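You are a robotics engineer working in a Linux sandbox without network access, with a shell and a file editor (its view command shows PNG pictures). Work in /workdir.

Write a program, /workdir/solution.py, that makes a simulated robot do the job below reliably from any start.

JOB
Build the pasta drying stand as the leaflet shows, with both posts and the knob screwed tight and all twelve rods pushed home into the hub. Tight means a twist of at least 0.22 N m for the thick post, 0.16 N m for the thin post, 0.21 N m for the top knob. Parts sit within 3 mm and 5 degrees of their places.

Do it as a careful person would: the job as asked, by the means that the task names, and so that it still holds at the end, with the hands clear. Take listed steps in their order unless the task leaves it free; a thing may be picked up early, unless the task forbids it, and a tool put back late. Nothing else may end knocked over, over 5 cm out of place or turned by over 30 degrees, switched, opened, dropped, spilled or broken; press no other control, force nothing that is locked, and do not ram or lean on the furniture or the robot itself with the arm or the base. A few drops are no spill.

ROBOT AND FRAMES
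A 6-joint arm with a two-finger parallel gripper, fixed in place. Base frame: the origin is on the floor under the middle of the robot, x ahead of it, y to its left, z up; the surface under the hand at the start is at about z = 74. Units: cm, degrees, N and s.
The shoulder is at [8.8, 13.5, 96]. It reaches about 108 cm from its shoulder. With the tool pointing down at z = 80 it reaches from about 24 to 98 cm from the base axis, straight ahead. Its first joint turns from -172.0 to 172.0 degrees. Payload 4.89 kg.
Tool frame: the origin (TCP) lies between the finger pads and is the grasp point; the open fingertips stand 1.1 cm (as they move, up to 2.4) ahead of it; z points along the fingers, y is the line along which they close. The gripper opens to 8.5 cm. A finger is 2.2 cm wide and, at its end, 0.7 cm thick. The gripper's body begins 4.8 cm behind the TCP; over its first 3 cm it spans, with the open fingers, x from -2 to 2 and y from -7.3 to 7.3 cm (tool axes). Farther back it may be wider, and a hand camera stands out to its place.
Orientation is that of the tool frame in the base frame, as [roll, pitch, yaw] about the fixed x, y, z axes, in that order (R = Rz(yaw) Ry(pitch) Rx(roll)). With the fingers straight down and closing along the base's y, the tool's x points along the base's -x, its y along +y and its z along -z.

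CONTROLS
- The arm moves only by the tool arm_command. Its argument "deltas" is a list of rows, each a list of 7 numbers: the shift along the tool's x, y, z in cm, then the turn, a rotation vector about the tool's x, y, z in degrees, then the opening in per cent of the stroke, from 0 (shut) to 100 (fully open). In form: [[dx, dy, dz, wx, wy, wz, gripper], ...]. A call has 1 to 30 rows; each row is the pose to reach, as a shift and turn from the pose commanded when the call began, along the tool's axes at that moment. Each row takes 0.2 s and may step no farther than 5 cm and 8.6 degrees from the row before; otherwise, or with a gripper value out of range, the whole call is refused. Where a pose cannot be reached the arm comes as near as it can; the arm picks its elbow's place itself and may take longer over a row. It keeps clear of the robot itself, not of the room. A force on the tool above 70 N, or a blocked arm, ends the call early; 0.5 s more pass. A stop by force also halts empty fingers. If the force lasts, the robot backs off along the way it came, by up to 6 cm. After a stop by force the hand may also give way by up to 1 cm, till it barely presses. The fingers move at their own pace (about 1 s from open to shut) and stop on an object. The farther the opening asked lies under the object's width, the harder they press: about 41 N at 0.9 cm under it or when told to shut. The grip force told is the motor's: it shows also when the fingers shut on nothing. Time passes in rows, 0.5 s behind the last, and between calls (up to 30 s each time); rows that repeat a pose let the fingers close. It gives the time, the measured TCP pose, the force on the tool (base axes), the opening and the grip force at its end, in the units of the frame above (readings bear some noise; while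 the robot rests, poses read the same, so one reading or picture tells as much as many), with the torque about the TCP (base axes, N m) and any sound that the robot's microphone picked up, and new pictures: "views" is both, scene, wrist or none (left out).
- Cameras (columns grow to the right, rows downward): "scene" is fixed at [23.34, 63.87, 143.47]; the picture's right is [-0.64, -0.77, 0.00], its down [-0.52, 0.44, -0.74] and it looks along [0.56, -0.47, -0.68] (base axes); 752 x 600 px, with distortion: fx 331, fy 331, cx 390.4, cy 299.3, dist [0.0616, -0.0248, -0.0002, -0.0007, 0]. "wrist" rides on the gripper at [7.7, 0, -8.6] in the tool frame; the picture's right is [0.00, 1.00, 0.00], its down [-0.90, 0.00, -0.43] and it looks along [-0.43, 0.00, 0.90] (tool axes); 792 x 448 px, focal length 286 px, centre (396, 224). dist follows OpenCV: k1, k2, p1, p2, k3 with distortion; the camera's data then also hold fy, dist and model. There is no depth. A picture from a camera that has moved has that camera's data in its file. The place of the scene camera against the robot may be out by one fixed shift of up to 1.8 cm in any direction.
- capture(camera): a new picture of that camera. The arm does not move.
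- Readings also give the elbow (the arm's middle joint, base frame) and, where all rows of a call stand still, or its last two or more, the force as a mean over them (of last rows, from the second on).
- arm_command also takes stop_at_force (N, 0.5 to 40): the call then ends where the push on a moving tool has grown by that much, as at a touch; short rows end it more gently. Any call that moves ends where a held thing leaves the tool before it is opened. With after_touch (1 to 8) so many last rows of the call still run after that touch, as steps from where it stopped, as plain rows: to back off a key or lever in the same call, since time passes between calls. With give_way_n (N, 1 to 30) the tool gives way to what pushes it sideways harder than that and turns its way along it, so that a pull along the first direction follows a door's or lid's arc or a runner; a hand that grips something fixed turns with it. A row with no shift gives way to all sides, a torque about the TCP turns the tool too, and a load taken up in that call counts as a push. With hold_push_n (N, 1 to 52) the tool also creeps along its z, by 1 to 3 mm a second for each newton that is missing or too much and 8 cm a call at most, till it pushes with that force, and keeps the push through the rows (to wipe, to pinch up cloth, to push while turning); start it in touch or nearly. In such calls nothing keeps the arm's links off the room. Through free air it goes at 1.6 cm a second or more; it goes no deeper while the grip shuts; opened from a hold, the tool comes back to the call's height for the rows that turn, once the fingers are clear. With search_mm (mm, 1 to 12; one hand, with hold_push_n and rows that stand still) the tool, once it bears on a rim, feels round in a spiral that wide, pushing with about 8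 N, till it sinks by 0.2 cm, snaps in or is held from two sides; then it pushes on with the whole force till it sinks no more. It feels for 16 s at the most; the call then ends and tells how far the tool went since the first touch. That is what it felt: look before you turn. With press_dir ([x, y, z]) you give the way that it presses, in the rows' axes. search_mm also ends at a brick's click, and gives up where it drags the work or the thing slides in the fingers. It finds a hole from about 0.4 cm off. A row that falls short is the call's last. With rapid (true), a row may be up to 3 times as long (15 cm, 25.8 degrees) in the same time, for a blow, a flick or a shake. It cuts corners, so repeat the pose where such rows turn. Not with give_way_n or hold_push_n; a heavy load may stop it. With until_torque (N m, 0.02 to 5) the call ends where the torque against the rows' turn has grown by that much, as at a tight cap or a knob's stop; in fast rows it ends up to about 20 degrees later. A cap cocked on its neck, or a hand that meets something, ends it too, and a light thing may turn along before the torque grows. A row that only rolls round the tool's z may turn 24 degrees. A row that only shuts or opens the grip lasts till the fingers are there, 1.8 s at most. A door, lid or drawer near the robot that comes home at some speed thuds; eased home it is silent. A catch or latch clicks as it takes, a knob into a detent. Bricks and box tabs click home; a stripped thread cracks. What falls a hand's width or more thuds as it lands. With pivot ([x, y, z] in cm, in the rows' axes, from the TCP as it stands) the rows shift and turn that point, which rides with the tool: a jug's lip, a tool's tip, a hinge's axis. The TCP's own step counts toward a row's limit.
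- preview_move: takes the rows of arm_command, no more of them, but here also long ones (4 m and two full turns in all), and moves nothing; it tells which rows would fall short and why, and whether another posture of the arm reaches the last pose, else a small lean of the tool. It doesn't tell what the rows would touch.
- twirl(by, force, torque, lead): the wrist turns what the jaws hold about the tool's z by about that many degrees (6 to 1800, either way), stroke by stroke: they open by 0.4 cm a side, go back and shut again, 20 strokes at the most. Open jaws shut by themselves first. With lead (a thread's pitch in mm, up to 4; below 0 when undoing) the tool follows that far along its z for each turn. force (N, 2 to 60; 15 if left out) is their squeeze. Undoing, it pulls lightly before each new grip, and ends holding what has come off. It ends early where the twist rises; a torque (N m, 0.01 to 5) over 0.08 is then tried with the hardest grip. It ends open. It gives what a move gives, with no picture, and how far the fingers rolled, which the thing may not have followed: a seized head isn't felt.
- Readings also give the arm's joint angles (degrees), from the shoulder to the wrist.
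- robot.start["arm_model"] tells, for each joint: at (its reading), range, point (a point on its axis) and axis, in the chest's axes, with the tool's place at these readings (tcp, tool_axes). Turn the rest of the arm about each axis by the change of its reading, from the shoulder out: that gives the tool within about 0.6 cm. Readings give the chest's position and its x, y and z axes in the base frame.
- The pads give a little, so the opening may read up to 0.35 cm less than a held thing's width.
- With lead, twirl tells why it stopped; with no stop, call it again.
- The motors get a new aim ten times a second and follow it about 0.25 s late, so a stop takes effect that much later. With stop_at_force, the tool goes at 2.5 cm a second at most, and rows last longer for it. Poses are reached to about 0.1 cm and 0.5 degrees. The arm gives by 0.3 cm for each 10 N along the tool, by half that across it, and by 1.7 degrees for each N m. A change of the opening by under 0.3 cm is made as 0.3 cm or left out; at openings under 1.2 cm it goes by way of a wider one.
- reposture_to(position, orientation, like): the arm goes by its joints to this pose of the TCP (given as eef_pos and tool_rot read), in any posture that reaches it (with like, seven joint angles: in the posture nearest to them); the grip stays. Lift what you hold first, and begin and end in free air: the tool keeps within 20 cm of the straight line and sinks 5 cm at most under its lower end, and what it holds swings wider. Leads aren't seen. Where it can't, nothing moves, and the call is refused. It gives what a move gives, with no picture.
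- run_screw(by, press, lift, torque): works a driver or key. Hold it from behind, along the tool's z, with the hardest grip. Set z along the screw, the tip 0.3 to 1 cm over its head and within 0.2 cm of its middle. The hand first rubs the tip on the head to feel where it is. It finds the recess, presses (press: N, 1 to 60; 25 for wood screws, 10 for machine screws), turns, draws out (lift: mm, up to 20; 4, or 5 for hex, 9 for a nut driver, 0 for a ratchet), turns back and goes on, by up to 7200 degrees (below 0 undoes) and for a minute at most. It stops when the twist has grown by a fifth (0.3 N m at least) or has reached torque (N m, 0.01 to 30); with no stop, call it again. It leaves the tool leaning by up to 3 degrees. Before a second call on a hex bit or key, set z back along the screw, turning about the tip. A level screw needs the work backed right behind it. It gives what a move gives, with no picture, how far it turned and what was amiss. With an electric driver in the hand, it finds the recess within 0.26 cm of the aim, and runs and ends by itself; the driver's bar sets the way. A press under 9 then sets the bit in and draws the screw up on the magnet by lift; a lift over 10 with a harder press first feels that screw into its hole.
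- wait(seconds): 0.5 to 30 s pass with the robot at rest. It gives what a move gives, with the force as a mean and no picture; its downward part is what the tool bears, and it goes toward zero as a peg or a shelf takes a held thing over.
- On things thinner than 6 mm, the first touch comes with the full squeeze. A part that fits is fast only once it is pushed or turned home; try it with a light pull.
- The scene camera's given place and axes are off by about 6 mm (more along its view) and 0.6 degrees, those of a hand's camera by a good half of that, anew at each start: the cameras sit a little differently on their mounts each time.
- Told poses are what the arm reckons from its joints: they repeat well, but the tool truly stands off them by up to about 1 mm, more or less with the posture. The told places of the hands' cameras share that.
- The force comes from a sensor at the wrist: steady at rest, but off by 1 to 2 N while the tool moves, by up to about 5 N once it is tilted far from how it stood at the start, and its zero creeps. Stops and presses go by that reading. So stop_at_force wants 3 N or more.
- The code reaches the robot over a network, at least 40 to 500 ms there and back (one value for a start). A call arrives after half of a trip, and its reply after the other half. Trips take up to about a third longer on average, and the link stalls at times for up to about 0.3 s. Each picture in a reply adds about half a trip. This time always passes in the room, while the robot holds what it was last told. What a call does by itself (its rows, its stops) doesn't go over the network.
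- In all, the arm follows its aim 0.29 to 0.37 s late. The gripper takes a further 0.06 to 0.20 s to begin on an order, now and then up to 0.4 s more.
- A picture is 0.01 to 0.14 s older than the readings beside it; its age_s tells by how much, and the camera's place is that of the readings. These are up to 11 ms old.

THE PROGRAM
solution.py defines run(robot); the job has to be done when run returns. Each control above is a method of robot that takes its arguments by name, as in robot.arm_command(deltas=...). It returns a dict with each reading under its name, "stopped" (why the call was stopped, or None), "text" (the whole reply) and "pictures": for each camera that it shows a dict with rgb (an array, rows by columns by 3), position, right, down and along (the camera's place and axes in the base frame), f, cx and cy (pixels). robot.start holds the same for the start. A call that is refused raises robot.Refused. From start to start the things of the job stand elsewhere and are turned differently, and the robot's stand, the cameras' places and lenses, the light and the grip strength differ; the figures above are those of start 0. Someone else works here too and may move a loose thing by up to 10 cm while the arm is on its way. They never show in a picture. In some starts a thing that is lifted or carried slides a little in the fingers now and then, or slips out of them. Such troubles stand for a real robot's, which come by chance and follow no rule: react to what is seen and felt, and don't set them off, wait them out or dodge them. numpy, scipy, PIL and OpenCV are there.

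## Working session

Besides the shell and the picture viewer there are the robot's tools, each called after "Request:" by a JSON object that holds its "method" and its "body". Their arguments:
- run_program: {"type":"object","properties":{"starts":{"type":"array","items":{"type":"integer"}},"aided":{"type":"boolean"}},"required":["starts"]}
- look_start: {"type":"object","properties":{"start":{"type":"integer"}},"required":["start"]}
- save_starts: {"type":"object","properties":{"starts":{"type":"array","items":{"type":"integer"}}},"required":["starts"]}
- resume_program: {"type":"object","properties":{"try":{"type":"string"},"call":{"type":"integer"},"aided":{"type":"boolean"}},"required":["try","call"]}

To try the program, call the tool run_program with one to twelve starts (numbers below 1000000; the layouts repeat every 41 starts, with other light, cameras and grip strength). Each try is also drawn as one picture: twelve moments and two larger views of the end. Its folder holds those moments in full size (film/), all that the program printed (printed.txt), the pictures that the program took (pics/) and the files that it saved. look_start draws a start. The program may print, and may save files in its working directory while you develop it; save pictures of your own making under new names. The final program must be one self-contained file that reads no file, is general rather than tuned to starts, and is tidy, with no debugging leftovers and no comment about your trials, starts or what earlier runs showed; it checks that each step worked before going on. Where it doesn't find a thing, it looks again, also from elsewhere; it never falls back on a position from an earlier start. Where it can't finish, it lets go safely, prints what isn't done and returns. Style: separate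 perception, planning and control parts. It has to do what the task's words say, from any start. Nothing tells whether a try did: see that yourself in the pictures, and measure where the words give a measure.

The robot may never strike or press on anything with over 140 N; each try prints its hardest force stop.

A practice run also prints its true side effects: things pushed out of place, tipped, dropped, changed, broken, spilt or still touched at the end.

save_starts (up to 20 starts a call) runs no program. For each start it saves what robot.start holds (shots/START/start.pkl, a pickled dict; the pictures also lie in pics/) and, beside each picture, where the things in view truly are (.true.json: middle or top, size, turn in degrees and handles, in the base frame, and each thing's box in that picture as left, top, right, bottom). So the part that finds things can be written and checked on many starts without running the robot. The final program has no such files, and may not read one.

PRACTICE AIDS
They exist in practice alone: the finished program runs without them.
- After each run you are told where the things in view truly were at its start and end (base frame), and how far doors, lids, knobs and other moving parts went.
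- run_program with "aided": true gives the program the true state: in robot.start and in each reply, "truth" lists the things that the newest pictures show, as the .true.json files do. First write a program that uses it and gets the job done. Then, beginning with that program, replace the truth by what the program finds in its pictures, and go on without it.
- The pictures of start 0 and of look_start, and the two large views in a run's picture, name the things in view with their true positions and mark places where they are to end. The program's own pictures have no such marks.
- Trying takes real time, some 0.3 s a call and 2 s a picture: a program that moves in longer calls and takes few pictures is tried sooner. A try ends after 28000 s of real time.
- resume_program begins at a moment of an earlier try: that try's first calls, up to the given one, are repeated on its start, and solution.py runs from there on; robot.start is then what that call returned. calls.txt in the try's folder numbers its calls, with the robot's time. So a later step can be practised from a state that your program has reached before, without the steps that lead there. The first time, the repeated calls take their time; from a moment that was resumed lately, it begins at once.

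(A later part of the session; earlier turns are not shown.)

View /workdir/runs/030_start11/film.png

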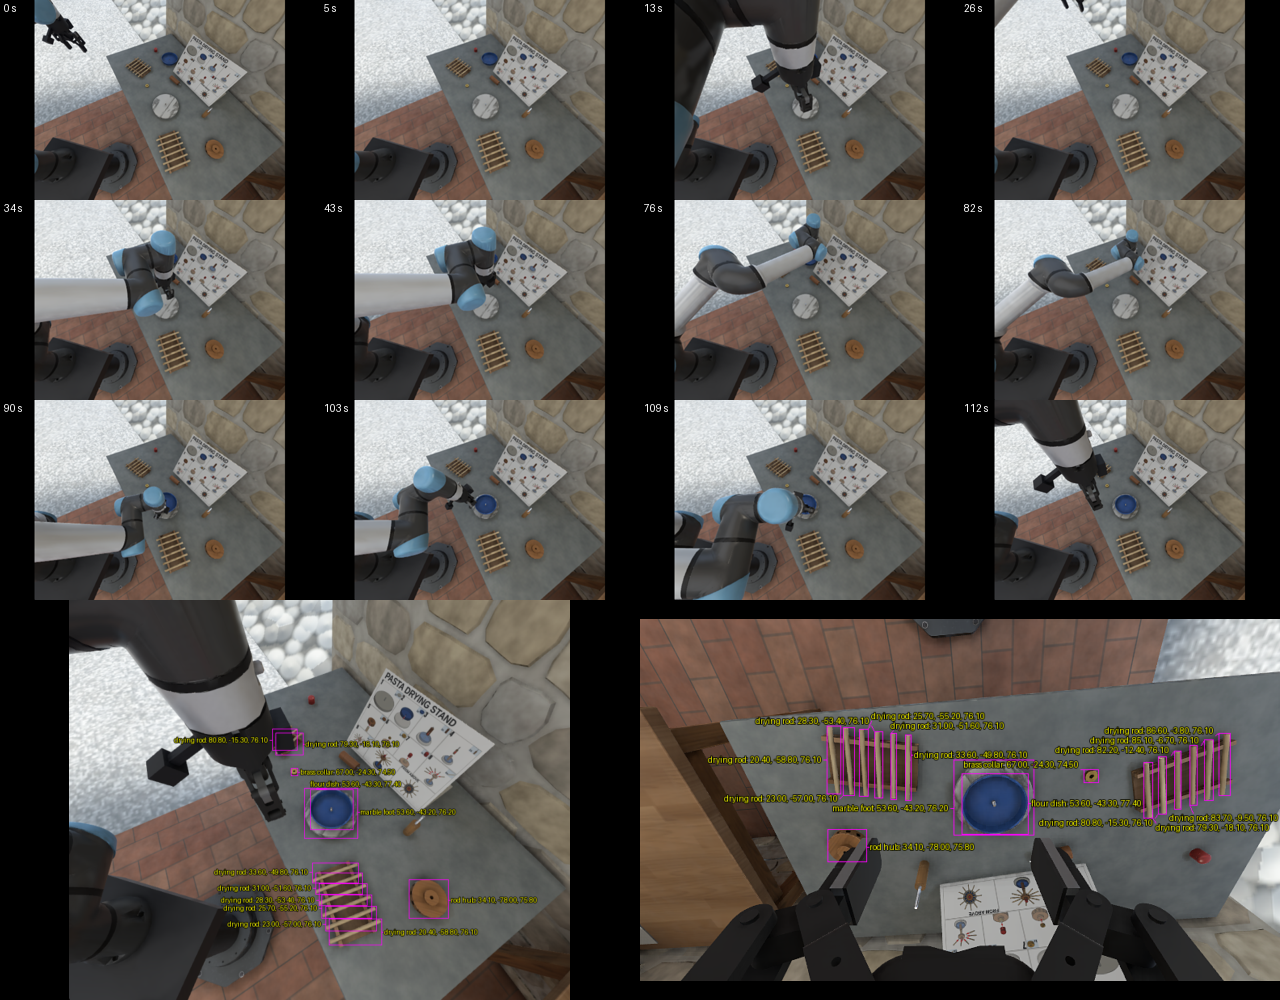

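```bash
cd /workdir && cat build.sh && ./build.sh survey && grep -n "_STOP" solution.py | head -3; ls runs/*/scene.pkl | sed 's/runs.//;s/.scene.pkl//' | tr '\n' ' '
```

```text
#!/bin/bash
cd /workdir; cat src/[0-9]*.py > solution.py
if [ "$1" != final ]; then cat dev/hook.py >> solution.py; echo "_STOP='$1'" >> solution.py; fi
python3 -m py_compile solution.py
1843:            if _STOP=='survey': raise Stuck('dev stop %d'%len(s.loose))
1867:_STOP='survey'
020_start0 020_start32 021_start0 021_start3 023_start0 023_start1 023_start10 023_start2 023_start20 023_start28 023_start32 023_start5 023_start6 023_start7 023_start8 023_start9 030_start11 030_start12 030_start13 030_start14 030_start15 030_start16 030_start17 030_start18 030_start19 030_start21 030_start22 030_start32 
```

Request:
{"method": "run_program", "body": {"starts": [3,4,23,24,25,26,27,29,30,31,33,34]}}

```text
start 3: the program ran to its end; ended at 78 s after 25 calls; force stops 0; side effects: none; picture: runs/031_start3/film.png
truly, at the start (base frame, cm): marble foot middle [65.4, -27.6, 76.2], turned -17.0 degrees; flour dish middle [99.2, -13.5, 75.2], turned -124.0 degrees; rod hub middle [45.3, -60.4, 75.8], turned -15.0 degrees; brass collar middle [57.7, -12.4, 74.5], turned 131.0 degrees; drying rod middle [90.5, 16.0, 76.1], turned -40.0 degrees; drying rod middle [88.4, 13.5, 76.1], turned -40.0 degrees; drying rod middle [86.4, 11.1, 76.1], turned -40.0 degrees; drying rod middle [84.3, 8.6, 76.1], turned -40.0 degrees; drying rod middle [82.3, 6.1, 76.1], turned -40.0 degrees; drying rod middle [80.3, 3.7, 76.1], turned -40.0 degrees; drying rod middle [46.9, -38.8, 76.1], turned -69.0 degrees; drying rod middle [43.9, -40.0, 76.1], turned -69.0 degrees; drying rod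 middle [40.9, -41.1, 76.1], turned -69.0 degrees; drying rod middle [37.9, -42.2, 76.1], turned -69.0 degrees; drying rod middle [34.9, -43.4, 76.1], turned -69.0 degrees; drying rod middle [31.9, -44.5, 76.1], turned -69.0 degrees
truly, at the end (base frame, cm): marble foot middle [65.4, -27.6, 76.2], turned -17.0 degrees; flour dish middle [99.2, -13.5, 75.2], turned -124.0 degrees; rod hub middle [45.3, -60.4, 75.8], turned -15.0 degrees; brass collar middle [57.7, -12.4, 74.5], turned 131.0 degrees; drying rod middle [90.5, 16.0, 76.1], turned -40.0 degrees; drying rod middle [88.4, 13.5, 76.1], turned -40.0 degrees; drying rod middle [86.4, 11.1, 76.1], turned -40.0 degrees; drying rod middle [84.3, 8.6, 76.1], turned -40.0 degrees; drying rod middle [82.3, 6.1, 76.1], turned -40.0 degrees; drying rod middle [80.3, 3.7, 76.1], turned -40.0 degrees; drying rod middle [46.9, -38.8, 76.1], turned -69.0 degrees; drying rod middle [43.9, -40.0, 76.1], turned -69.0 degrees; drying rod middle [40.9, -41.1, 76.1], turned -69.0 degrees; drying rod middle [37.9, -42.2, 76.1], turned -69.0 degrees; drying rod middle [34.9, -43.4, 76.1], turned -69.0 degrees; drying rod middle [31.9, -44.5, 76.1], turned -69.0 degrees
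Not finished, as dev stop 18: flour dish not on, thick post not on, thin post not on, rod hub not on, brass collar not on, top knob not on, 12 rods not home.

start 4: the program ran to its end; ended at 78 s after 25 calls; force stops 0; side effects: none; picture: runs/031_start4/film.png
truly, at the start (base frame, cm): marble foot middle [63.4, -42.9, 76.2], turned -74.0 degrees; flour dish middle [92.9, -23.6, 75.2], turned -135.0 degrees; rod hub middle [41.8, -69.3, 75.8], turned -75.0 degrees; brass collar middle [104.4, -16.4, 74.5], turned -53.0 degrees; drying rod middle [83.5, -7.5, 76.1], turned -52.0 degrees; drying rod middle [80.9, -9.5, 76.1], turned -52.0 degrees; drying rod middle [78.4, -11.5, 76.1], turned -52.0 degrees; drying rod middle [75.9, -13.4, 76.1], turned -52.0 degrees; drying rod middle [73.4, -15.4, 76.1], turned -52.0 degrees; drying rod middle [70.8, -17.4, 76.1], turned -52.0 degrees; drying rod middle [41.9, -48.1, 76.1], turned -55.0 degrees; drying rod middle [39.3, -49.9, 76.1], turned -55.0 degrees; drying rod middle [36.7, -51.8, 76.1], turned -55.0 degrees; drying rod middle [34.1, -53.6, 76.1], turned -55.0 degrees; drying rod middle [31.5, -55.5, 76.1], turned -55.0 degrees; drying rod middle [28.9, -57.3, 76.1], turned -55.0 degrees
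truly, at the end (base frame, cm): marble foot middle [63.4, -42.9, 76.2], turned -74.0 degrees; flour dish middle [92.9, -23.6, 75.2], turned -135.0 degrees; rod hub middle [41.8, -69.3, 75.8], turned -75.0 degrees; brass collar middle [104.4, -16.4, 74.5], turned -53.0 degrees; drying rod middle [83.5, -7.5, 76.1], turned -52.0 degrees; drying rod middle [80.9, -9.5, 76.1], turned -52.0 degrees; drying rod middle [78.4, -11.5, 76.1], turned -52.0 degrees; drying rod middle [75.9, -13.4, 76.1], turned -52.0 degrees; drying rod middle [73.4, -15.4, 76.1], turned -52.0 degrees; drying rod middle [70.8, -17.4, 76.1], turned -52.0 degrees; drying rod middle [41.9, -48.1, 76.1], turned -55.0 degrees; drying rod middle [39.3, -49.9, 76.1], turned -55.0 degrees; drying rod middle [36.7, -51.8, 76.1], turned -55.0 degrees; drying rod middle [34.1, -53.6, 76.1], turned -55.0 degrees; drying rod middle [31.5, -55.5, 76.1], turned -55.0 degrees; drying rod middle [28.9, -57.3, 76.1], turned -55.0 degrees
Not finished, as dev stop 18: flour dish not on, thick post not on, thin post not on, rod hub not on, brass collar not on, top knob not on, 12 rods not home.

start 23: the program ran to its end; ended at 87 s after 25 calls; force stops 0; side effects: none; picture: runs/031_start23/film.png
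truly, at the start (base frame, cm): marble foot middle [64.7, -21.7, 76.2], turned 174.0 degrees; flour dish middle [93.4, -14.9, 75.2], turned 45.0 degrees; rod hub middle [20.8, -55.4, 75.8], turned 155.0 degrees; brass collar middle [102.2, -5.0, 74.5], turned 177.0 degrees; drying rod middle [83.6, 9.0, 76.1], turned -31.0 degrees; drying rod middle [81.9, 6.3, 76.1], turned -31.0 degrees; drying rod middle [80.3, 3.5, 76.1], turned -31.0 degrees; drying rod middle [78.6, 0.8, 76.1], turned -31.0 degrees; drying rod middle [77.0, -2.0, 76.1], turned -31.0 degrees; drying rod middle [75.4, -4.7, 76.1], turned -31.0 degrees; drying rod middle [46.5, -40.5, 76.1], turned -21.0 degrees; drying rod middle [45.4, -43.5, 76.1], turned -21.0 degrees; drying rod middle [44.3, -46.5, 76.1], turned -21.0 degrees; drying rod middle [43.1, -49.5, 76.1], turned -21.0 degrees; drying rod middle [42.0, -52.5, 76.1], turned -21.0 degrees; drying rod middle [40.9, -55.5, 76.1], turned -21.0 degrees
truly, at the end (base frame, cm): marble foot middle [64.7, -21.7, 76.2], turned 174.0 degrees; flour dish middle [93.4, -14.9, 75.2], turned 45.0 degrees; rod hub middle [20.8, -55.4, 75.8], turned 155.0 degrees; brass collar middle [102.2, -5.0, 74.5], turned 177.0 degrees; drying rod middle [83.6, 9.0, 76.1], turned -31.0 degrees; drying rod middle [81.9, 6.3, 76.1], turned -31.0 degrees; drying rod middle [80.3, 3.5, 76.1], turned -31.0 degrees; drying rod middle [78.6, 0.8, 76.1], turned -31.0 degrees; drying rod middle [77.0, -2.0, 76.1], turned -31.0 degrees; drying rod middle [75.4, -4.7, 76.1], turned -31.0 degrees; drying rod middle [46.5, -40.5, 76.1], turned -21.0 degrees; drying rod middle [45.4, -43.5, 76.1], turned -21.0 degrees; drying rod middle [44.3, -46.5, 76.1], turned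 -21.0 degrees; drying rod middle [43.1, -49.5, 76.1], turned -21.0 degrees; drying rod middle [42.0, -52.5, 76.1], turned -21.0 degrees; drying rod middle [40.9, -55.5, 76.1], turned -21.0 degrees
Not finished, as dev stop 18: flour dish not on, thick post not on, thin post not on, rod hub not on, brass collar not on, top knob not on, 12 rods not home.

start 24: the program ran to its end; ended at 79 s after 25 calls; force stops 0; side effects: none; picture: runs/031_start24/film.png
truly, at the start (base frame, cm): marble foot middle [67.6, -30.5, 76.2], turned 54.0 degrees; flour dish middle [89.1, -17.9, 75.2], turned -152.0 degrees; rod hub middle [55.2, -72.4, 75.8], turned -65.0 degrees; brass collar middle [50.5, -18.5, 74.5], turned 104.0 degrees; drying rod middle [72.9, 3.8, 76.1], turned -44.0 degrees; drying rod middle [70.7, 1.4, 76.1], turned -44.0 degrees; drying rod middle [68.5, -0.9, 76.1], turned -44.0 degrees; drying rod middle [66.3, -3.2, 76.1], turned -44.0 degrees; drying rod middle [64.0, -5.5, 76.1], turned -44.0 degrees; drying rod middle [61.8, -7.8, 76.1], turned -44.0 degrees; drying rod middle [40.0, -40.5, 76.1], turned -46.0 degrees; drying rod middle [37.7, -42.7, 76.1], turned -46.0 degrees; drying rod middle [35.4, -44.9, 76.1], turned -46.0 degrees; drying rod middle [33.1, -47.1, 76.1], turned -46.0 degrees; drying rod middle [30.8, -49.4, 76.1], turned -46.0 degrees; drying rod middle [28.5, -51.6, 76.1], turned -46.0 degrees
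truly, at the end (base frame, cm): marble foot middle [67.6, -30.5, 76.2], turned 54.0 degrees; flour dish middle [89.1, -17.9, 75.2], turned -152.0 degrees; rod hub middle [55.2, -72.4, 75.8], turned -65.0 degrees; brass collar middle [50.5, -18.5, 74.5], turned 104.0 degrees; drying rod middle [72.9, 3.8, 76.1], turned -44.0 degrees; drying rod middle [70.7, 1.4, 76.1], turned -44.0 degrees; drying rod middle [68.5, -0.9, 76.1], turned -44.0 degrees; drying rod middle [66.3, -3.2, 76.1], turned -44.0 degrees; drying rod middle [64.0, -5.5, 76.1], turned -44.0 degrees; drying rod middle [61.8, -7.8, 76.1], turned -44.0 degrees; drying rod middle [40.0, -40.5, 76.1], turned -46.0 degrees; drying rod middle [37.7, -42.7, 76.1], turned -46.0 degrees; drying rod middle [35.4, -44.9, 76.1], turned -46.0 degrees; drying rod middle [33.1, -47.1, 76.1], turned -46.0 degrees; drying rod middle [30.8, -49.4, 76.1], turned -46.0 degrees; drying rod middle [28.5, -51.6, 76.1], turned -46.0 degrees
Not finished, as dev stop 18: flour dish not on, thick post not on, thin post not on, rod hub not on, brass collar not on, top knob not on, 12 rods not home.

start 25: the program ran to its end; ended at 75 s after 25 calls; force stops 0; side effects: none; picture: runs/031_start25/film.png
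truly, at the start (base frame, cm): marble foot middle [56.9, -32.2, 76.2], turned -153.0 degrees; flour dish middle [92.5, -12.6, 75.2], turned -138.0 degrees; rod hub middle [44.1, -70.4, 75.8], turned 50.0 degrees; brass collar middle [72.6, -18.5, 74.5], turned -50.0 degrees; drying rod middle [81.8, 11.5, 76.1], turned -22.0 degrees; drying rod middle [80.6, 8.6, 76.1], turned -22.0 degrees; drying rod middle [79.4, 5.6, 76.1], turned -22.0 degrees; drying rod middle [78.2, 2.7, 76.1], turned -22.0 degrees; drying rod middle [76.9, -0.3, 76.1], turned -22.0 degrees; drying rod middle [75.7, -3.3, 76.1], turned -22.0 degrees; drying rod middle [38.8, -40.4, 76.1], turned -36.0 degrees; drying rod middle [36.9, -43.0, 76.1], turned -36.0 degrees; drying rod middle [35.1, -45.6, 76.1], turned -36.0 degrees; drying rod middle [33.2, -48.1, 76.1], turned -36.0 degrees; drying rod middle [31.3, -50.7, 76.1], turned -36.0 degrees; drying rod middle [29.4, -53.3, 76.1], turned -36.0 degrees
truly, at the end (base frame, cm): marble foot middle [56.9, -32.2, 76.2], turned -153.0 degrees; flour dish middle [92.5, -12.6, 75.2], turned -138.0 degrees; rod hub middle [44.1, -70.4, 75.8], turned 50.0 degrees; brass collar middle [72.6, -18.5, 74.5], turned -50.0 degrees; drying rod middle [81.8, 11.5, 76.1], turned -22.0 degrees; drying rod middle [80.6, 8.6, 76.1], turned -22.0 degrees; drying rod middle [79.4, 5.6, 76.1], turned -22.0 degrees; drying rod middle [78.2, 2.7, 76.1], turned -22.0 degrees; drying rod middle [76.9, -0.3, 76.1], turned -22.0 degrees; drying rod middle [75.7, -3.3, 76.1], turned -22.0 degrees; drying rod middle [38.8, -40.4, 76.1], turned -36.0 degrees; drying rod middle [36.9, -43.0, 76.1], turned -36.0 degrees; drying rod middle [35.1, -45.6, 76.1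], turned -36.0 degrees; drying rod middle [33.2, -48.1, 76.1], turned -36.0 degrees; drying rod middle [31.3, -50.7, 76.1], turned -36.0 degrees; drying rod middle [29.4, -53.3, 76.1], turned -36.0 degrees
Not finished, as dev stop 18: flour dish not on, thick post not on, thin post not on, rod hub not on, brass collar not on, top knob not on, 12 rods not home.

start 26: the program ran to its end; ended at 91 s after 25 calls; force stops 0; side effects: none; picture: runs/031_start26/film.png
truly, at the start (base frame, cm): marble foot middle [69.0, -29.9, 76.2], turned -55.0 degrees; flour dish middle [99.9, -8.8, 75.2], turned -57.0 degrees; rod hub middle [71.2, -58.0, 75.8], turned 126.0 degrees; brass collar middle [61.4, -13.3, 74.5], turned -157.0 degrees; drying rod middle [89.1, 6.8, 76.1], turned -52.0 degrees; drying rod middle [86.6, 4.8, 76.1], turned -52.0 degrees; drying rod middle [84.0, 2.9, 76.1], turned -52.0 degrees; drying rod middle [81.5, 0.9, 76.1], turned -52.0 degrees; drying rod middle [79.0, -1.1, 76.1], turned -52.0 degrees; drying rod middle [76.5, -3.1, 76.1], turned -52.0 degrees; drying rod middle [45.1, -35.3, 76.1], turned -51.0 degrees; drying rod middle [42.6, -37.3, 76.1], turned -51.0 degrees; drying rod middle [40.1, -39.3, 76.1], turned -51.0 degrees; drying rod middle [37.6, -41.3, 76.1], turned -51.0 degrees; drying rod middle [35.1, -43.3, 76.1], turned -51.0 degrees; drying rod middle [32.6, -45.3, 76.1], turned -51.0 degrees
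truly, at the end (base frame, cm): marble foot middle [69.0, -29.9, 76.2], turned -55.0 degrees; flour dish middle [99.9, -8.8, 75.2], turned -57.0 degrees; rod hub middle [71.2, -58.0, 75.8], turned 126.0 degrees; brass collar middle [61.4, -13.3, 74.5], turned -157.0 degrees; drying rod middle [89.1, 6.8, 76.1], turned -52.0 degrees; drying rod middle [86.6, 4.8, 76.1], turned -52.0 degrees; drying rod middle [84.0, 2.9, 76.1], turned -52.0 degrees; drying rod middle [81.5, 0.9, 76.1], turned -52.0 degrees; drying rod middle [79.0, -1.1, 76.1], turned -52.0 degrees; drying rod middle [76.5, -3.1, 76.1], turned -52.0 degrees; drying rod middle [45.1, -35.3, 76.1], turned -51.0 degrees; drying rod middle [42.6, -37.3, 76.1], turned -51.0 degrees; drying rod middle [40.1, -39.3, 76.1], turned -51.0 degrees; drying rod middle [37.6, -41.3, 76.1], turned -51.0 degrees; drying rod middle [35.1, -43.3, 76.1], turned -51.0 degrees; drying rod middle [32.6, -45.3, 76.1], turned -51.0 degrees
Not finished, as dev stop 18: flour dish not on, thick post not on, thin post not on, rod hub not on, brass collar not on, top knob not on, 12 rods not home.

start 27: the program ran to its end; ended at 79 s after 25 calls; force stops 0; side effects: none; picture: runs/031_start27/film.png
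truly, at the start (base frame, cm): marble foot middle [45.5, -30.0, 76.2], turned -11.0 degrees; flour dish middle [94.3, -21.7, 75.2], turned 108.0 degrees; rod hub middle [34.8, -68.9, 75.8], turned 9.0 degrees; brass collar middle [61.7, -51.1, 74.5], turned 0.0 degrees; drying rod middle [76.2, 0.7, 76.1], turned -63.0 degrees; drying rod middle [73.4, -0.8, 76.1], turned -63.0 degrees; drying rod middle [70.5, -2.2, 76.1], turned -63.0 degrees; drying rod middle [67.7, -3.7, 76.1], turned -63.0 degrees; drying rod middle [64.8, -5.1, 76.1], turned -63.0 degrees; drying rod middle [62.0, -6.6, 76.1], turned -63.0 degrees; drying rod middle [28.0, -37.9, 76.1], turned -37.0 degrees; drying rod middle [26.1, -40.5, 76.1], turned -37.0 degrees; drying rod middle [24.2, -43.1, 76.1], turned -37.0 degrees; drying rod middle [22.2, -45.6, 76.1], turned -37.0 degrees; drying rod middle [20.3, -48.2, 76.1], turned -37.0 degrees; drying rod middle [18.4, -50.8, 76.1], turned -37.0 degrees
truly, at the end (base frame, cm): marble foot middle [45.5, -30.0, 76.2], turned -11.0 degrees; flour dish middle [94.3, -21.7, 75.2], turned 108.0 degrees; rod hub middle [34.8, -68.9, 75.8], turned 9.0 degrees; brass collar middle [61.7, -51.1, 74.5], turned 0.0 degrees; drying rod middle [76.2, 0.7, 76.1], turned -63.0 degrees; drying rod middle [73.4, -0.8, 76.1], turned -63.0 degrees; drying rod middle [70.5, -2.2, 76.1], turned -63.0 degrees; drying rod middle [67.7, -3.7, 76.1], turned -63.0 degrees; drying rod middle [64.8, -5.1, 76.1], turned -63.0 degrees; drying rod middle [62.0, -6.6, 76.1], turned -63.0 degrees; drying rod middle [28.0, -37.9, 76.1], turned -37.0 degrees; drying rod middle [26.1, -40.5, 76.1], turned -37.0 degrees; drying rod middle [24.2, -43.1, 76.1], turned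 -37.0 degrees; drying rod middle [22.2, -45.6, 76.1], turned -37.0 degrees; drying rod middle [20.3, -48.2, 76.1], turned -37.0 degrees; drying rod middle [18.4, -50.8, 76.1], turned -37.0 degrees
Not finished, as dev stop 18: flour dish not on, thick post not on, thin post not on, rod hub not on, brass collar not on, top knob not on, 12 rods not home.

start 29: the program ran to its end; ended at 87 s after 25 calls; force stops 0; side effects: none; picture: runs/031_start29/film.png
truly, at the start (base frame, cm): marble foot middle [49.1, -30.2, 76.2], turned 111.0 degrees; flour dish middle [88.4, -26.5, 75.2], turned 43.0 degrees; rod hub middle [40.0, -79.1, 75.8], turned 171.0 degrees; brass collar middle [66.9, -17.9, 74.5], turned 7.0 degrees; drying rod middle [88.6, 0.2, 76.1], turned -70.0 degrees; drying rod middle [85.6, -0.9, 76.1], turned -70.0 degrees; drying rod middle [82.6, -2.0, 76.1], turned -70.0 degrees; drying rod middle [79.6, -3.1, 76.1], turned -70.0 degrees; drying rod middle [76.6, -4.2, 76.1], turned -70.0 degrees; drying rod middle [73.6, -5.3, 76.1], turned -70.0 degrees; drying rod middle [37.4, -47.2, 76.1], turned -16.0 degrees; drying rod middle [36.5, -50.3, 76.1], turned -16.0 degrees; drying rod middle [35.6, -53.4, 76.1], turned -16.0 degrees; drying rod middle [34.7, -56.5, 76.1], turned -16.0 degrees; drying rod middle [33.8, -59.5, 76.1], turned -16.0 degrees; drying rod middle [32.9, -62.6, 76.1], turned -16.0 degrees
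truly, at the end (base frame, cm): marble foot middle [49.1, -30.2, 76.2], turned 111.0 degrees; flour dish middle [88.4, -26.5, 75.2], turned 43.0 degrees; rod hub middle [40.0, -79.1, 75.8], turned 171.0 degrees; brass collar middle [66.9, -17.9, 74.5], turned 7.0 degrees; drying rod middle [88.6, 0.2, 76.1], turned -70.0 degrees; drying rod middle [85.6, -0.9, 76.1], turned -70.0 degrees; drying rod middle [82.6, -2.0, 76.1], turned -70.0 degrees; drying rod middle [79.6, -3.1, 76.1], turned -70.0 degrees; drying rod middle [76.6, -4.2, 76.1], turned -70.0 degrees; drying rod middle [73.6, -5.3, 76.1], turned -70.0 degrees; drying rod middle [37.4, -47.2, 76.1], turned -16.0 degrees; drying rod middle [36.5, -50.3, 76.1], turned -16.0 degrees; drying rod middle [35.6, -53.4, 76.1], turned -16.0 degrees; drying rod middle [34.7, -56.5, 76.1], turned -16.0 degrees; drying rod middle [33.8, -59.5, 76.1], turned -16.0 degrees; drying rod middle [32.9, -62.6, 76.1], turned -16.0 degrees
Not finished, as dev stop 18: flour dish not on, thick post not on, thin post not on, rod hub not on, brass collar not on, top knob not on, 12 rods not home.

start 30: the program ran to its end; ended at 78 s after 25 calls; force stops 0; side effects: none; picture: runs/031_start30/film.png
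truly, at the start (base frame, cm): marble foot middle [69.5, -19.1, 76.2], turned 45.0 degrees; flour dish middle [110.2, -12.7, 75.2], turned 50.0 degrees; rod hub middle [68.4, -65.4, 75.8], turned 122.0 degrees; brass collar middle [101.6, -27.6, 74.5], turned -155.0 degrees; drying rod middle [97.0, 11.4, 76.1], turned -48.0 degrees; drying rod middle [94.6, 9.2, 76.1], turned -48.0 degrees; drying rod middle [92.2, 7.1, 76.1], turned -48.0 degrees; drying rod middle [89.9, 4.9, 76.1], turned -48.0 degrees; drying rod middle [87.5, 2.8, 76.1], turned -48.0 degrees; drying rod middle [85.1, 0.6, 76.1], turned -48.0 degrees; drying rod middle [46.6, -34.8, 76.1], turned -6.0 degrees; drying rod middle [46.3, -38.0, 76.1], turned -6.0 degrees; drying rod middle [45.9, -41.2, 76.1], turned -6.0 degrees; drying rod middle [45.6, -44.4, 76.1], turned -6.0 degrees; drying rod middle [45.3, -47.6, 76.1], turned -6.0 degrees; drying rod middle [45.0, -50.8, 76.1], turned -6.0 degrees
truly, at the end (base frame, cm): marble foot middle [69.5, -19.1, 76.2], turned 45.0 degrees; flour dish middle [110.2, -12.7, 75.2], turned 50.0 degrees; rod hub middle [68.4, -65.4, 75.8], turned 122.0 degrees; brass collar middle [101.6, -27.6, 74.5], turned -155.0 degrees; drying rod middle [97.0, 11.4, 76.1], turned -48.0 degrees; drying rod middle [94.6, 9.2, 76.1], turned -48.0 degrees; drying rod middle [92.2, 7.1, 76.1], turned -48.0 degrees; drying rod middle [89.9, 4.9, 76.1], turned -48.0 degrees; drying rod middle [87.5, 2.8, 76.1], turned -48.0 degrees; drying rod middle [85.1, 0.6, 76.1], turned -48.0 degrees; drying rod middle [46.6, -34.8, 76.1], turned -6.0 degrees; drying rod middle [46.3, -38.0, 76.1], turned -6.0 degrees; drying rod middle [45.9, -41.2, 76.1], turned -6.0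 degrees; drying rod middle [45.6, -44.4, 76.1], turned -6.0 degrees; drying rod middle [45.3, -47.6, 76.1], turned -6.0 degrees; drying rod middle [45.0, -50.8, 76.1], turned -6.0 degrees
Not finished, as dev stop 18: flour dish not on, thick post not on, thin post not on, rod hub not on, brass collar not on, top knob not on, 12 rods not home.

start 31: the program ran to its end; ended at 85 s after 25 calls; force stops 0; side effects: none; picture: runs/031_start31/film.png
truly, at the start (base frame, cm): marble foot middle [68.7, -37.3, 76.2], turned -116.0 degrees; flour dish middle [93.5, -19.8, 75.2], turned -110.0 degrees; rod hub middle [48.1, -76.9, 75.8], turned -157.0 degrees; brass collar middle [63.1, -11.6, 74.5], turned 21.0 degrees; drying rod middle [83.3, -0.4, 76.1], turned -40.0 degrees; drying rod middle [81.3, -2.9, 76.1], turned -40.0 degrees; drying rod middle [79.2, -5.3, 76.1], turned -40.0 degrees; drying rod middle [77.2, -7.8, 76.1], turned -40.0 degrees; drying rod middle [75.2, -10.3, 76.1], turned -40.0 degrees; drying rod middle [73.1, -12.7, 76.1], turned -40.0 degrees; drying rod middle [39.8, -43.3, 76.1], turned -49.0 degrees; drying rod middle [37.4, -45.4, 76.1], turned -49.0 degrees; drying rod middle [34.9, -47.4, 76.1], turned -49.0 degrees; drying rod middle [32.5, -49.5, 76.1], turned -49.0 degrees; drying rod middle [30.1, -51.6, 76.1], turned -49.0 degrees; drying rod middle [27.6, -53.7, 76.1], turned -49.0 degrees
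truly, at the end (base frame, cm): marble foot middle [68.7, -37.3, 76.2], turned -116.0 degrees; flour dish middle [93.5, -19.8, 75.2], turned -110.0 degrees; rod hub middle [48.1, -76.9, 75.8], turned -157.0 degrees; brass collar middle [63.1, -11.6, 74.5], turned 21.0 degrees; drying rod middle [83.3, -0.4, 76.1], turned -40.0 degrees; drying rod middle [81.3, -2.9, 76.1], turned -40.0 degrees; drying rod middle [79.2, -5.3, 76.1], turned -40.0 degrees; drying rod middle [77.2, -7.8, 76.1], turned -40.0 degrees; drying rod middle [75.2, -10.3, 76.1], turned -40.0 degrees; drying rod middle [73.1, -12.7, 76.1], turned -40.0 degrees; drying rod middle [39.8, -43.3, 76.1], turned -49.0 degrees; drying rod middle [37.4, -45.4, 76.1], turned -49.0 degrees; drying rod middle [34.9, -47.4, 76.1], turned -49.0 degrees; drying rod middle [32.5, -49.5, 76.1], turned -49.0 degrees; drying rod middle [30.1, -51.6, 76.1], turned -49.0 degrees; drying rod middle [27.6, -53.7, 76.1], turned -49.0 degrees
Not finished, as dev stop 18: flour dish not on, thick post not on, thin post not on, rod hub not on, brass collar not on, top knob not on, 12 rods not home.

start 33: the program ran to its end; ended at 79 s after 25 calls; force stops 0; side effects: none; picture: runs/031_start33/film.png
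truly, at the start (base frame, cm): marble foot middle [71.8, -27.8, 76.2], turned -154.0 degrees; flour dish middle [99.1, -21.0, 75.2], turned -137.0 degrees; rod hub middle [50.0, -65.1, 75.8], turned -85.0 degrees; brass collar middle [76.3, -9.9, 74.5], turned 119.0 degrees; drying rod middle [95.4, 5.8, 76.1], turned -48.0 degrees; drying rod middle [93.0, 3.7, 76.1], turned -48.0 degrees; drying rod middle [90.6, 1.5, 76.1], turned -48.0 degrees; drying rod middle [88.2, -0.6, 76.1], turned -48.0 degrees; drying rod middle [85.8, -2.7, 76.1], turned -48.0 degrees; drying rod middle [83.4, -4.9, 76.1], turned -48.0 degrees; drying rod middle [46.6, -30.4, 76.1], turned -46.0 degrees; drying rod middle [44.4, -32.6, 76.1], turned -46.0 degrees; drying rod middle [42.1, -34.9, 76.1], turned -46.0 degrees; drying rod middle [39.8, -37.1, 76.1], turned -46.0 degrees; drying rod middle [37.5, -39.3, 76.1], turned -46.0 degrees; drying rod middle [35.2, -41.6, 76.1], turned -46.0 degrees
truly, at the end (base frame, cm): marble foot middle [71.8, -27.8, 76.2], turned -154.0 degrees; flour dish middle [99.1, -21.0, 75.2], turned -137.0 degrees; rod hub middle [50.0, -65.1, 75.8], turned -85.0 degrees; brass collar middle [76.3, -9.9, 74.5], turned 119.0 degrees; drying rod middle [95.4, 5.8, 76.1], turned -48.0 degrees; drying rod middle [93.0, 3.7, 76.1], turned -48.0 degrees; drying rod middle [90.6, 1.5, 76.1], turned -48.0 degrees; drying rod middle [88.2, -0.6, 76.1], turned -48.0 degrees; drying rod middle [85.8, -2.7, 76.1], turned -48.0 degrees; drying rod middle [83.4, -4.9, 76.1], turned -48.0 degrees; drying rod middle [46.6, -30.4, 76.1], turned -46.0 degrees; drying rod middle [44.4, -32.6, 76.1], turned -46.0 degrees; drying rod middle [42.1, -34.9, 76.1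], turned -46.0 degrees; drying rod middle [39.8, -37.1, 76.1], turned -46.0 degrees; drying rod middle [37.5, -39.3, 76.1], turned -46.0 degrees; drying rod middle [35.2, -41.6, 76.1], turned -46.0 degrees
Not finished, as dev stop 18: flour dish not on, thick post not on, thin post not on, rod hub not on, brass collar not on, top knob not on, 12 rods not home.

start 34: the program ran to its end; ended at 70 s after 25 calls; force stops 0; side effects: none; picture: runs/031_start34/film.png
truly, at the start (base frame, cm): marble foot middle [72.8, -17.1, 76.2], turned -64.0 degrees; flour dish middle [103.1, -10.5, 75.2], turned -130.0 degrees; rod hub middle [55.3, -59.3, 75.8], turned 112.0 degrees; brass collar middle [86.5, -33.2, 74.5], turned 167.0 degrees; drying rod middle [93.2, 11.5, 76.1], turned -77.0 degrees; drying rod middle [90.0, 10.7, 76.1], turned -77.0 degrees; drying rod middle [86.9, 10.0, 76.1], turned -77.0 degrees; drying rod middle [83.8, 9.3, 76.1], turned -77.0 degrees; drying rod middle [80.7, 8.5, 76.1], turned -77.0 degrees; drying rod middle [77.6, 7.8, 76.1], turned -77.0 degrees; drying rod middle [51.3, -41.7, 76.1], turned -53.0 degrees; drying rod middle [48.7, -43.6, 76.1], turned -53.0 degrees; drying rod middle [46.2, -45.5, 76.1], turned -53.0 degrees; drying rod middle [43.6, -47.4, 76.1], turned -53.0 degrees; drying rod middle [41.0, -49.4, 76.1], turned -53.0 degrees; drying rod middle [38.5, -51.3, 76.1], turned -53.0 degrees
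truly, at the end (base frame, cm): marble foot middle [72.8, -17.1, 76.2], turned -64.0 degrees; flour dish middle [103.1, -10.5, 75.2], turned -130.0 degrees; rod hub middle [55.3, -59.3, 75.8], turned 112.0 degrees; brass collar middle [86.5, -33.2, 74.5], turned 167.0 degrees; drying rod middle [93.2, 11.5, 76.1], turned -77.0 degrees; drying rod middle [90.0, 10.7, 76.1], turned -77.0 degrees; drying rod middle [86.9, 10.0, 76.1], turned -77.0 degrees; drying rod middle [83.8, 9.3, 76.1], turned -77.0 degrees; drying rod middle [80.7, 8.5, 76.1], turned -77.0 degrees; drying rod middle [77.6, 7.8, 76.1], turned -77.0 degrees; drying rod middle [51.3, -41.7, 76.1], turned -53.0 degrees; drying rod middle [48.7, -43.6, 76.1], turned -53.0 degrees; drying rod middle [46.2, -45.5, 76.1], turned -53.0 degrees; drying rod middle [43.6, -47.4, 76.1], turned -53.0 degrees; drying rod middle [41.0, -49.4, 76.1], turned -53.0 degrees; drying rod middle [38.5, -51.3, 76.1], turned -53.0 degrees
Not finished, as dev stop 18: flour dish not on, thick post not on, thin post not on, rod hub not on, brass collar not on, top knob not on, 12 rods not home.
```

Request:
{"method": "run_program", "body": {"starts": [35,36,37,38,39]}}

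```text
start 35: the program ran to its end; ended at 75 s after 25 calls; force stops 0; side effects: none; picture: runs/032_start35/film.png
truly, at the start (base frame, cm): marble foot middle [62.3, -10.3, 76.2], turned -61.0 degrees; flour dish middle [99.5, -21.5, 75.2], turned 119.0 degrees; rod hub middle [52.7, -70.1, 75.8], turned -92.0 degrees; brass collar middle [102.6, 1.3, 74.5], turned 65.0 degrees; drying rod middle [88.8, 10.5, 76.1], turned -35.0 degrees; drying rod middle [87.0, 7.9, 76.1], turned -35.0 degrees; drying rod middle [85.1, 5.3, 76.1], turned -35.0 degrees; drying rod middle [83.3, 2.7, 76.1], turned -35.0 degrees; drying rod middle [81.5, 0.1, 76.1], turned -35.0 degrees; drying rod middle [79.6, -2.6, 76.1], turned -35.0 degrees; drying rod middle [41.8, -37.7, 76.1], turned -27.0 degrees; drying rod middle [40.3, -40.6, 76.1], turned -27.0 degrees; drying rod middle [38.9, -43.4, 76.1], turned -27.0 degrees; drying rod middle [37.5, -46.3, 76.1], turned -27.0 degrees; drying rod middle [36.0, -49.2, 76.1], turned -27.0 degrees; drying rod middle [34.6, -52.0, 76.1], turned -27.0 degrees
truly, at the end (base frame, cm): marble foot middle [62.3, -10.3, 76.2], turned -61.0 degrees; flour dish middle [99.5, -21.5, 75.2], turned 119.0 degrees; rod hub middle [52.7, -70.1, 75.8], turned -92.0 degrees; brass collar middle [102.6, 1.3, 74.5], turned 65.0 degrees; drying rod middle [88.8, 10.5, 76.1], turned -35.0 degrees; drying rod middle [87.0, 7.9, 76.1], turned -35.0 degrees; drying rod middle [85.1, 5.3, 76.1], turned -35.0 degrees; drying rod middle [83.3, 2.7, 76.1], turned -35.0 degrees; drying rod middle [81.5, 0.1, 76.1], turned -35.0 degrees; drying rod middle [79.6, -2.6, 76.1], turned -35.0 degrees; drying rod middle [41.8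, -37.7, 76.1], turned -27.0 degrees; drying rod middle [40.3, -40.6, 76.1], turned -27.0 degrees; drying rod middle [38.9, -43.4, 76.1], turned -27.0 degrees; drying rod middle [37.5, -46.3, 76.1], turned -27.0 degrees; drying rod middle [36.0, -49.2, 76.1], turned -27.0 degrees; drying rod middle [34.6, -52.0, 76.1], turned -27.0 degrees
Not finished, as dev stop 18: flour dish not on, thick post not on, thin post not on, rod hub not on, brass collar not on, top knob not on, 12 rods not home.

start 36: the program ran to its end; ended at 75 s after 25 calls; force stops 0; side effects: none; picture: runs/032_start36/film.png
truly, at the start (base frame, cm): marble foot middle [64.2, -20.0, 76.2], turned -48.0 degrees; flour dish middle [105.2, -11.5, 75.2], turned -108.0 degrees; rod hub middle [56.6, -69.7, 75.8], turned 5.0 degrees; brass collar middle [68.5, -3.5, 74.5], turned -122.0 degrees; drying rod middle [97.3, 10.8, 76.1], turned -50.0 degrees; drying rod middle [94.8, 8.7, 76.1], turned -50.0 degrees; drying rod middle [92.4, 6.6, 76.1], turned -50.0 degrees; drying rod middle [89.9, 4.6, 76.1], turned -50.0 degrees; drying rod middle [87.5, 2.5, 76.1], turned -50.0 degrees; drying rod middle [85.1, 0.4, 76.1], turned -50.0 degrees; drying rod middle [51.3, -39.8, 76.1], turned -46.0 degrees; drying rod middle [49.1, -42.1, 76.1], turned -46.0 degrees; drying rod middle [46.8, -44.3, 76.1], turned -46.0 degrees; drying rod middle [44.5, -46.6, 76.1], turned -46.0 degrees; drying rod middle [42.2, -48.8, 76.1], turned -46.0 degrees; drying rod middle [39.9, -51.0, 76.1], turned -46.0 degrees
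truly, at the end (base frame, cm): marble foot middle [64.2, -20.0, 76.2], turned -48.0 degrees; flour dish middle [105.2, -11.5, 75.2], turned -108.0 degrees; rod hub middle [56.6, -69.7, 75.8], turned 5.0 degrees; brass collar middle [68.5, -3.5, 74.5], turned -122.0 degrees; drying rod middle [97.3, 10.8, 76.1], turned -50.0 degrees; drying rod middle [94.8, 8.7, 76.1], turned -50.0 degrees; drying rod middle [92.4, 6.6, 76.1], turned -50.0 degrees; drying rod middle [89.9, 4.6, 76.1], turned -50.0 degrees; drying rod middle [87.5, 2.5, 76.1], turned -50.0 degrees; drying rod middle [85.1, 0.4, 76.1], turned -50.0 degrees; drying rod middle [51.3, -39.8, 76.1], turned -46.0 degrees; drying rod middle [49.1, -42.1, 76.1], turned -46.0 degrees; drying rod middle [46.8, -44.3, 76.1], turned -46.0 degrees; drying rod middle [44.5, -46.6, 76.1], turned -46.0 degrees; drying rod middle [42.2, -48.8, 76.1], turned -46.0 degrees; drying rod middle [39.9, -51.0, 76.1], turned -46.0 degrees
Not finished, as dev stop 18: flour dish not on, thick post not on, thin post not on, rod hub not on, brass collar not on, top knob not on, 12 rods not home.

start 37: the program ran to its end; ended at 74 s after 25 calls; force stops 0; side effects: none; picture: runs/032_start37/film.png
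truly, at the start (base frame, cm): marble foot middle [73.0, -15.3, 76.2], turned -59.0 degrees; flour dish middle [109.2, -15.5, 75.2], turned -138.0 degrees; rod hub middle [60.7, -70.8, 75.8], turned 91.0 degrees; brass collar middle [103.2, -28.5, 74.5], turned 4.0 degrees; drying rod middle [99.3, 11.3, 76.1], turned -45.0 degrees; drying rod middle [97.1, 9.1, 76.1], turned -45.0 degrees; drying rod middle [94.8, 6.8, 76.1], turned -45.0 degrees; drying rod middle [92.5, 4.5, 76.1], turned -45.0 degrees; drying rod middle [90.3, 2.3, 76.1], turned -45.0 degrees; drying rod middle [88.0, 0.0, 76.1], turned -45.0 degrees; drying rod middle [44.8, -33.7, 76.1], turned -13.0 degrees; drying rod middle [44.1, -36.8, 76.1], turned -13.0 degrees; drying rod middle [43.3, -40.0, 76.1], turned -13.0 degrees; drying rod middle [42.6, -43.1, 76.1], turned -13.0 degrees; drying rod middle [41.9, -46.2, 76.1], turned -13.0 degrees; drying rod middle [41.1, -49.3, 76.1], turned -13.0 degrees
truly, at the end (base frame, cm): marble foot middle [73.0, -15.3, 76.2], turned -59.0 degrees; flour dish middle [109.2, -15.5, 75.2], turned -138.0 degrees; rod hub middle [60.7, -70.8, 75.8], turned 91.0 degrees; brass collar middle [103.2, -28.5, 74.5], turned 4.0 degrees; drying rod middle [99.3, 11.3, 76.1], turned -45.0 degrees; drying rod middle [97.1, 9.1, 76.1], turned -45.0 degrees; drying rod middle [94.8, 6.8, 76.1], turned -45.0 degrees; drying rod middle [92.5, 4.5, 76.1], turned -45.0 degrees; drying rod middle [90.3, 2.3, 76.1], turned -45.0 degrees; drying rod middle [88.0, 0.0, 76.1], turned -45.0 degrees; drying rod middle [44.8, -33.7, 76.1], turned -13.0 degrees; drying rod middle [44.1, -36.8, 76.1], turned -13.0 degrees; drying rod middle [43.3, -40.0, 76.1], turned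 -13.0 degrees; drying rod middle [42.6, -43.1, 76.1], turned -13.0 degrees; drying rod middle [41.9, -46.2, 76.1], turned -13.0 degrees; drying rod middle [41.1, -49.3, 76.1], turned -13.0 degrees
Not finished, as dev stop 18: flour dish not on, thick post not on, thin post not on, rod hub not on, brass collar not on, top knob not on, 12 rods not home.

start 38: the program ran to its end; ended at 74 s after 25 calls; force stops 0; side effects: none; picture: runs/032_start38/film.png
truly, at the start (base frame, cm): marble foot middle [65.3, -18.6, 76.2], turned -117.0 degrees; flour dish middle [91.8, -7.7, 75.2], turned -135.0 degrees; rod hub middle [34.2, -63.8, 75.8], turned -121.0 degrees; brass collar middle [80.5, -26.8, 74.5], turned -109.0 degrees; drying rod middle [87.2, 15.2, 76.1], turned -60.0 degrees; drying rod middle [84.4, 13.6, 76.1], turned -60.0 degrees; drying rod middle [81.7, 11.9, 76.1], turned -60.0 degrees; drying rod middle [78.9, 10.3, 76.1], turned -60.0 degrees; drying rod middle [76.2, 8.7, 76.1], turned -60.0 degrees; drying rod middle [73.4, 7.1, 76.1], turned -60.0 degrees; drying rod middle [47.4, -34.2, 76.1], turned -74.0 degrees; drying rod middle [44.3, -35.1, 76.1], turned -74.0 degrees; drying rod middle [41.3, -35.9, 76.1], turned -74.0 degrees; drying rod middle [38.2, -36.8, 76.1], turned -74.0 degrees; drying rod middle [35.1, -37.6, 76.1], turned -74.0 degrees; drying rod middle [32.0, -38.5, 76.1], turned -74.0 degrees
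truly, at the end (base frame, cm): marble foot middle [65.3, -18.6, 76.2], turned -117.0 degrees; flour dish middle [91.8, -7.7, 75.2], turned -135.0 degrees; rod hub middle [34.2, -63.8, 75.8], turned -121.0 degrees; brass collar middle [80.5, -26.8, 74.5], turned -109.0 degrees; drying rod middle [87.2, 15.2, 76.1], turned -60.0 degrees; drying rod middle [84.4, 13.6, 76.1], turned -60.0 degrees; drying rod middle [81.7, 11.9, 76.1], turned -60.0 degrees; drying rod middle [78.9, 10.3, 76.1], turned -60.0 degrees; drying rod middle [76.2, 8.7, 76.1], turned -60.0 degrees; drying rod middle [73.4, 7.1, 76.1], turned -60.0 degrees; drying rod middle [47.4, -34.2, 76.1], turned -74.0 degrees; drying rod middle [44.3, -35.1, 76.1], turned -74.0 degrees; drying rod middle [41.3, -35.9, 76.1], turned -74.0 degrees; drying rod middle [38.2, -36.8, 76.1], turned -74.0 degrees; drying rod middle [35.1, -37.6, 76.1], turned -74.0 degrees; drying rod middle [32.0, -38.5, 76.1], turned -74.0 degrees
Not finished, as dev stop 18: flour dish not on, thick post not on, thin post not on, rod hub not on, brass collar not on, top knob not on, 12 rods not home.

start 39: the program ran to its end; ended at 77 s after 25 calls; force stops 0; side effects: none; picture: runs/032_start39/film.png
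truly, at the start (base frame, cm): marble foot middle [67.2, -42.3, 76.2], turned 134.0 degrees; flour dish middle [88.0, -28.2, 75.2], turned -139.0 degrees; rod hub middle [45.2, -73.5, 75.8], turned -129.0 degrees; brass collar middle [79.1, -49.8, 74.5], turned 19.0 degrees; drying rod middle [82.7, -9.5, 76.1], turned -57.0 degrees; drying rod middle [80.0, -11.3, 76.1], turned -57.0 degrees; drying rod middle [77.3, -13.0, 76.1], turned -57.0 degrees; drying rod middle [74.6, -14.7, 76.1], turned -57.0 degrees; drying rod middle [71.9, -16.4, 76.1], turned -57.0 degrees; drying rod middle [69.2, -18.2, 76.1], turned -57.0 degrees; drying rod middle [43.9, -44.7, 76.1], turned -34.0 degrees; drying rod middle [42.0, -47.3, 76.1], turned -34.0 degrees; drying rod middle [40.2, -50.0, 76.1], turned -34.0 degrees; drying rod middle [38.4, -52.6, 76.1], turned -34.0 degrees; drying rod middle [36.6, -55.3, 76.1], turned -34.0 degrees; drying rod middle [34.8, -57.9, 76.1], turned -34.0 degrees
truly, at the end (base frame, cm): marble foot middle [67.2, -42.3, 76.2], turned 134.0 degrees; flour dish middle [88.0, -28.2, 75.2], turned -139.0 degrees; rod hub middle [45.2, -73.5, 75.8], turned -129.0 degrees; brass collar middle [79.1, -49.8, 74.5], turned 19.0 degrees; drying rod middle [82.7, -9.5, 76.1], turned -57.0 degrees; drying rod middle [80.0, -11.3, 76.1], turned -57.0 degrees; drying rod middle [77.3, -13.0, 76.1], turned -57.0 degrees; drying rod middle [74.6, -14.7, 76.1], turned -57.0 degrees; drying rod middle [71.9, -16.4, 76.1], turned -57.0 degrees; drying rod middle [69.2, -18.2, 76.1], turned -57.0 degrees; drying rod middle [43.9, -44.7, 76.1], turned -34.0 degrees; drying rod middle [42.0, -47.3, 76.1], turned -34.0 degrees; drying rod middle [40.2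, -50.0, 76.1], turned -34.0 degrees; drying rod middle [38.4, -52.6, 76.1], turned -34.0 degrees; drying rod middle [36.6, -55.3, 76.1], turned -34.0 degrees; drying rod middle [34.8, -57.9, 76.1], turned -34.0 degrees
Not finished, as dev stop 18: flour dish not on, thick post not on, thin post not on, rod hub not on, brass collar not on, top knob not on, 12 rods not home.
```

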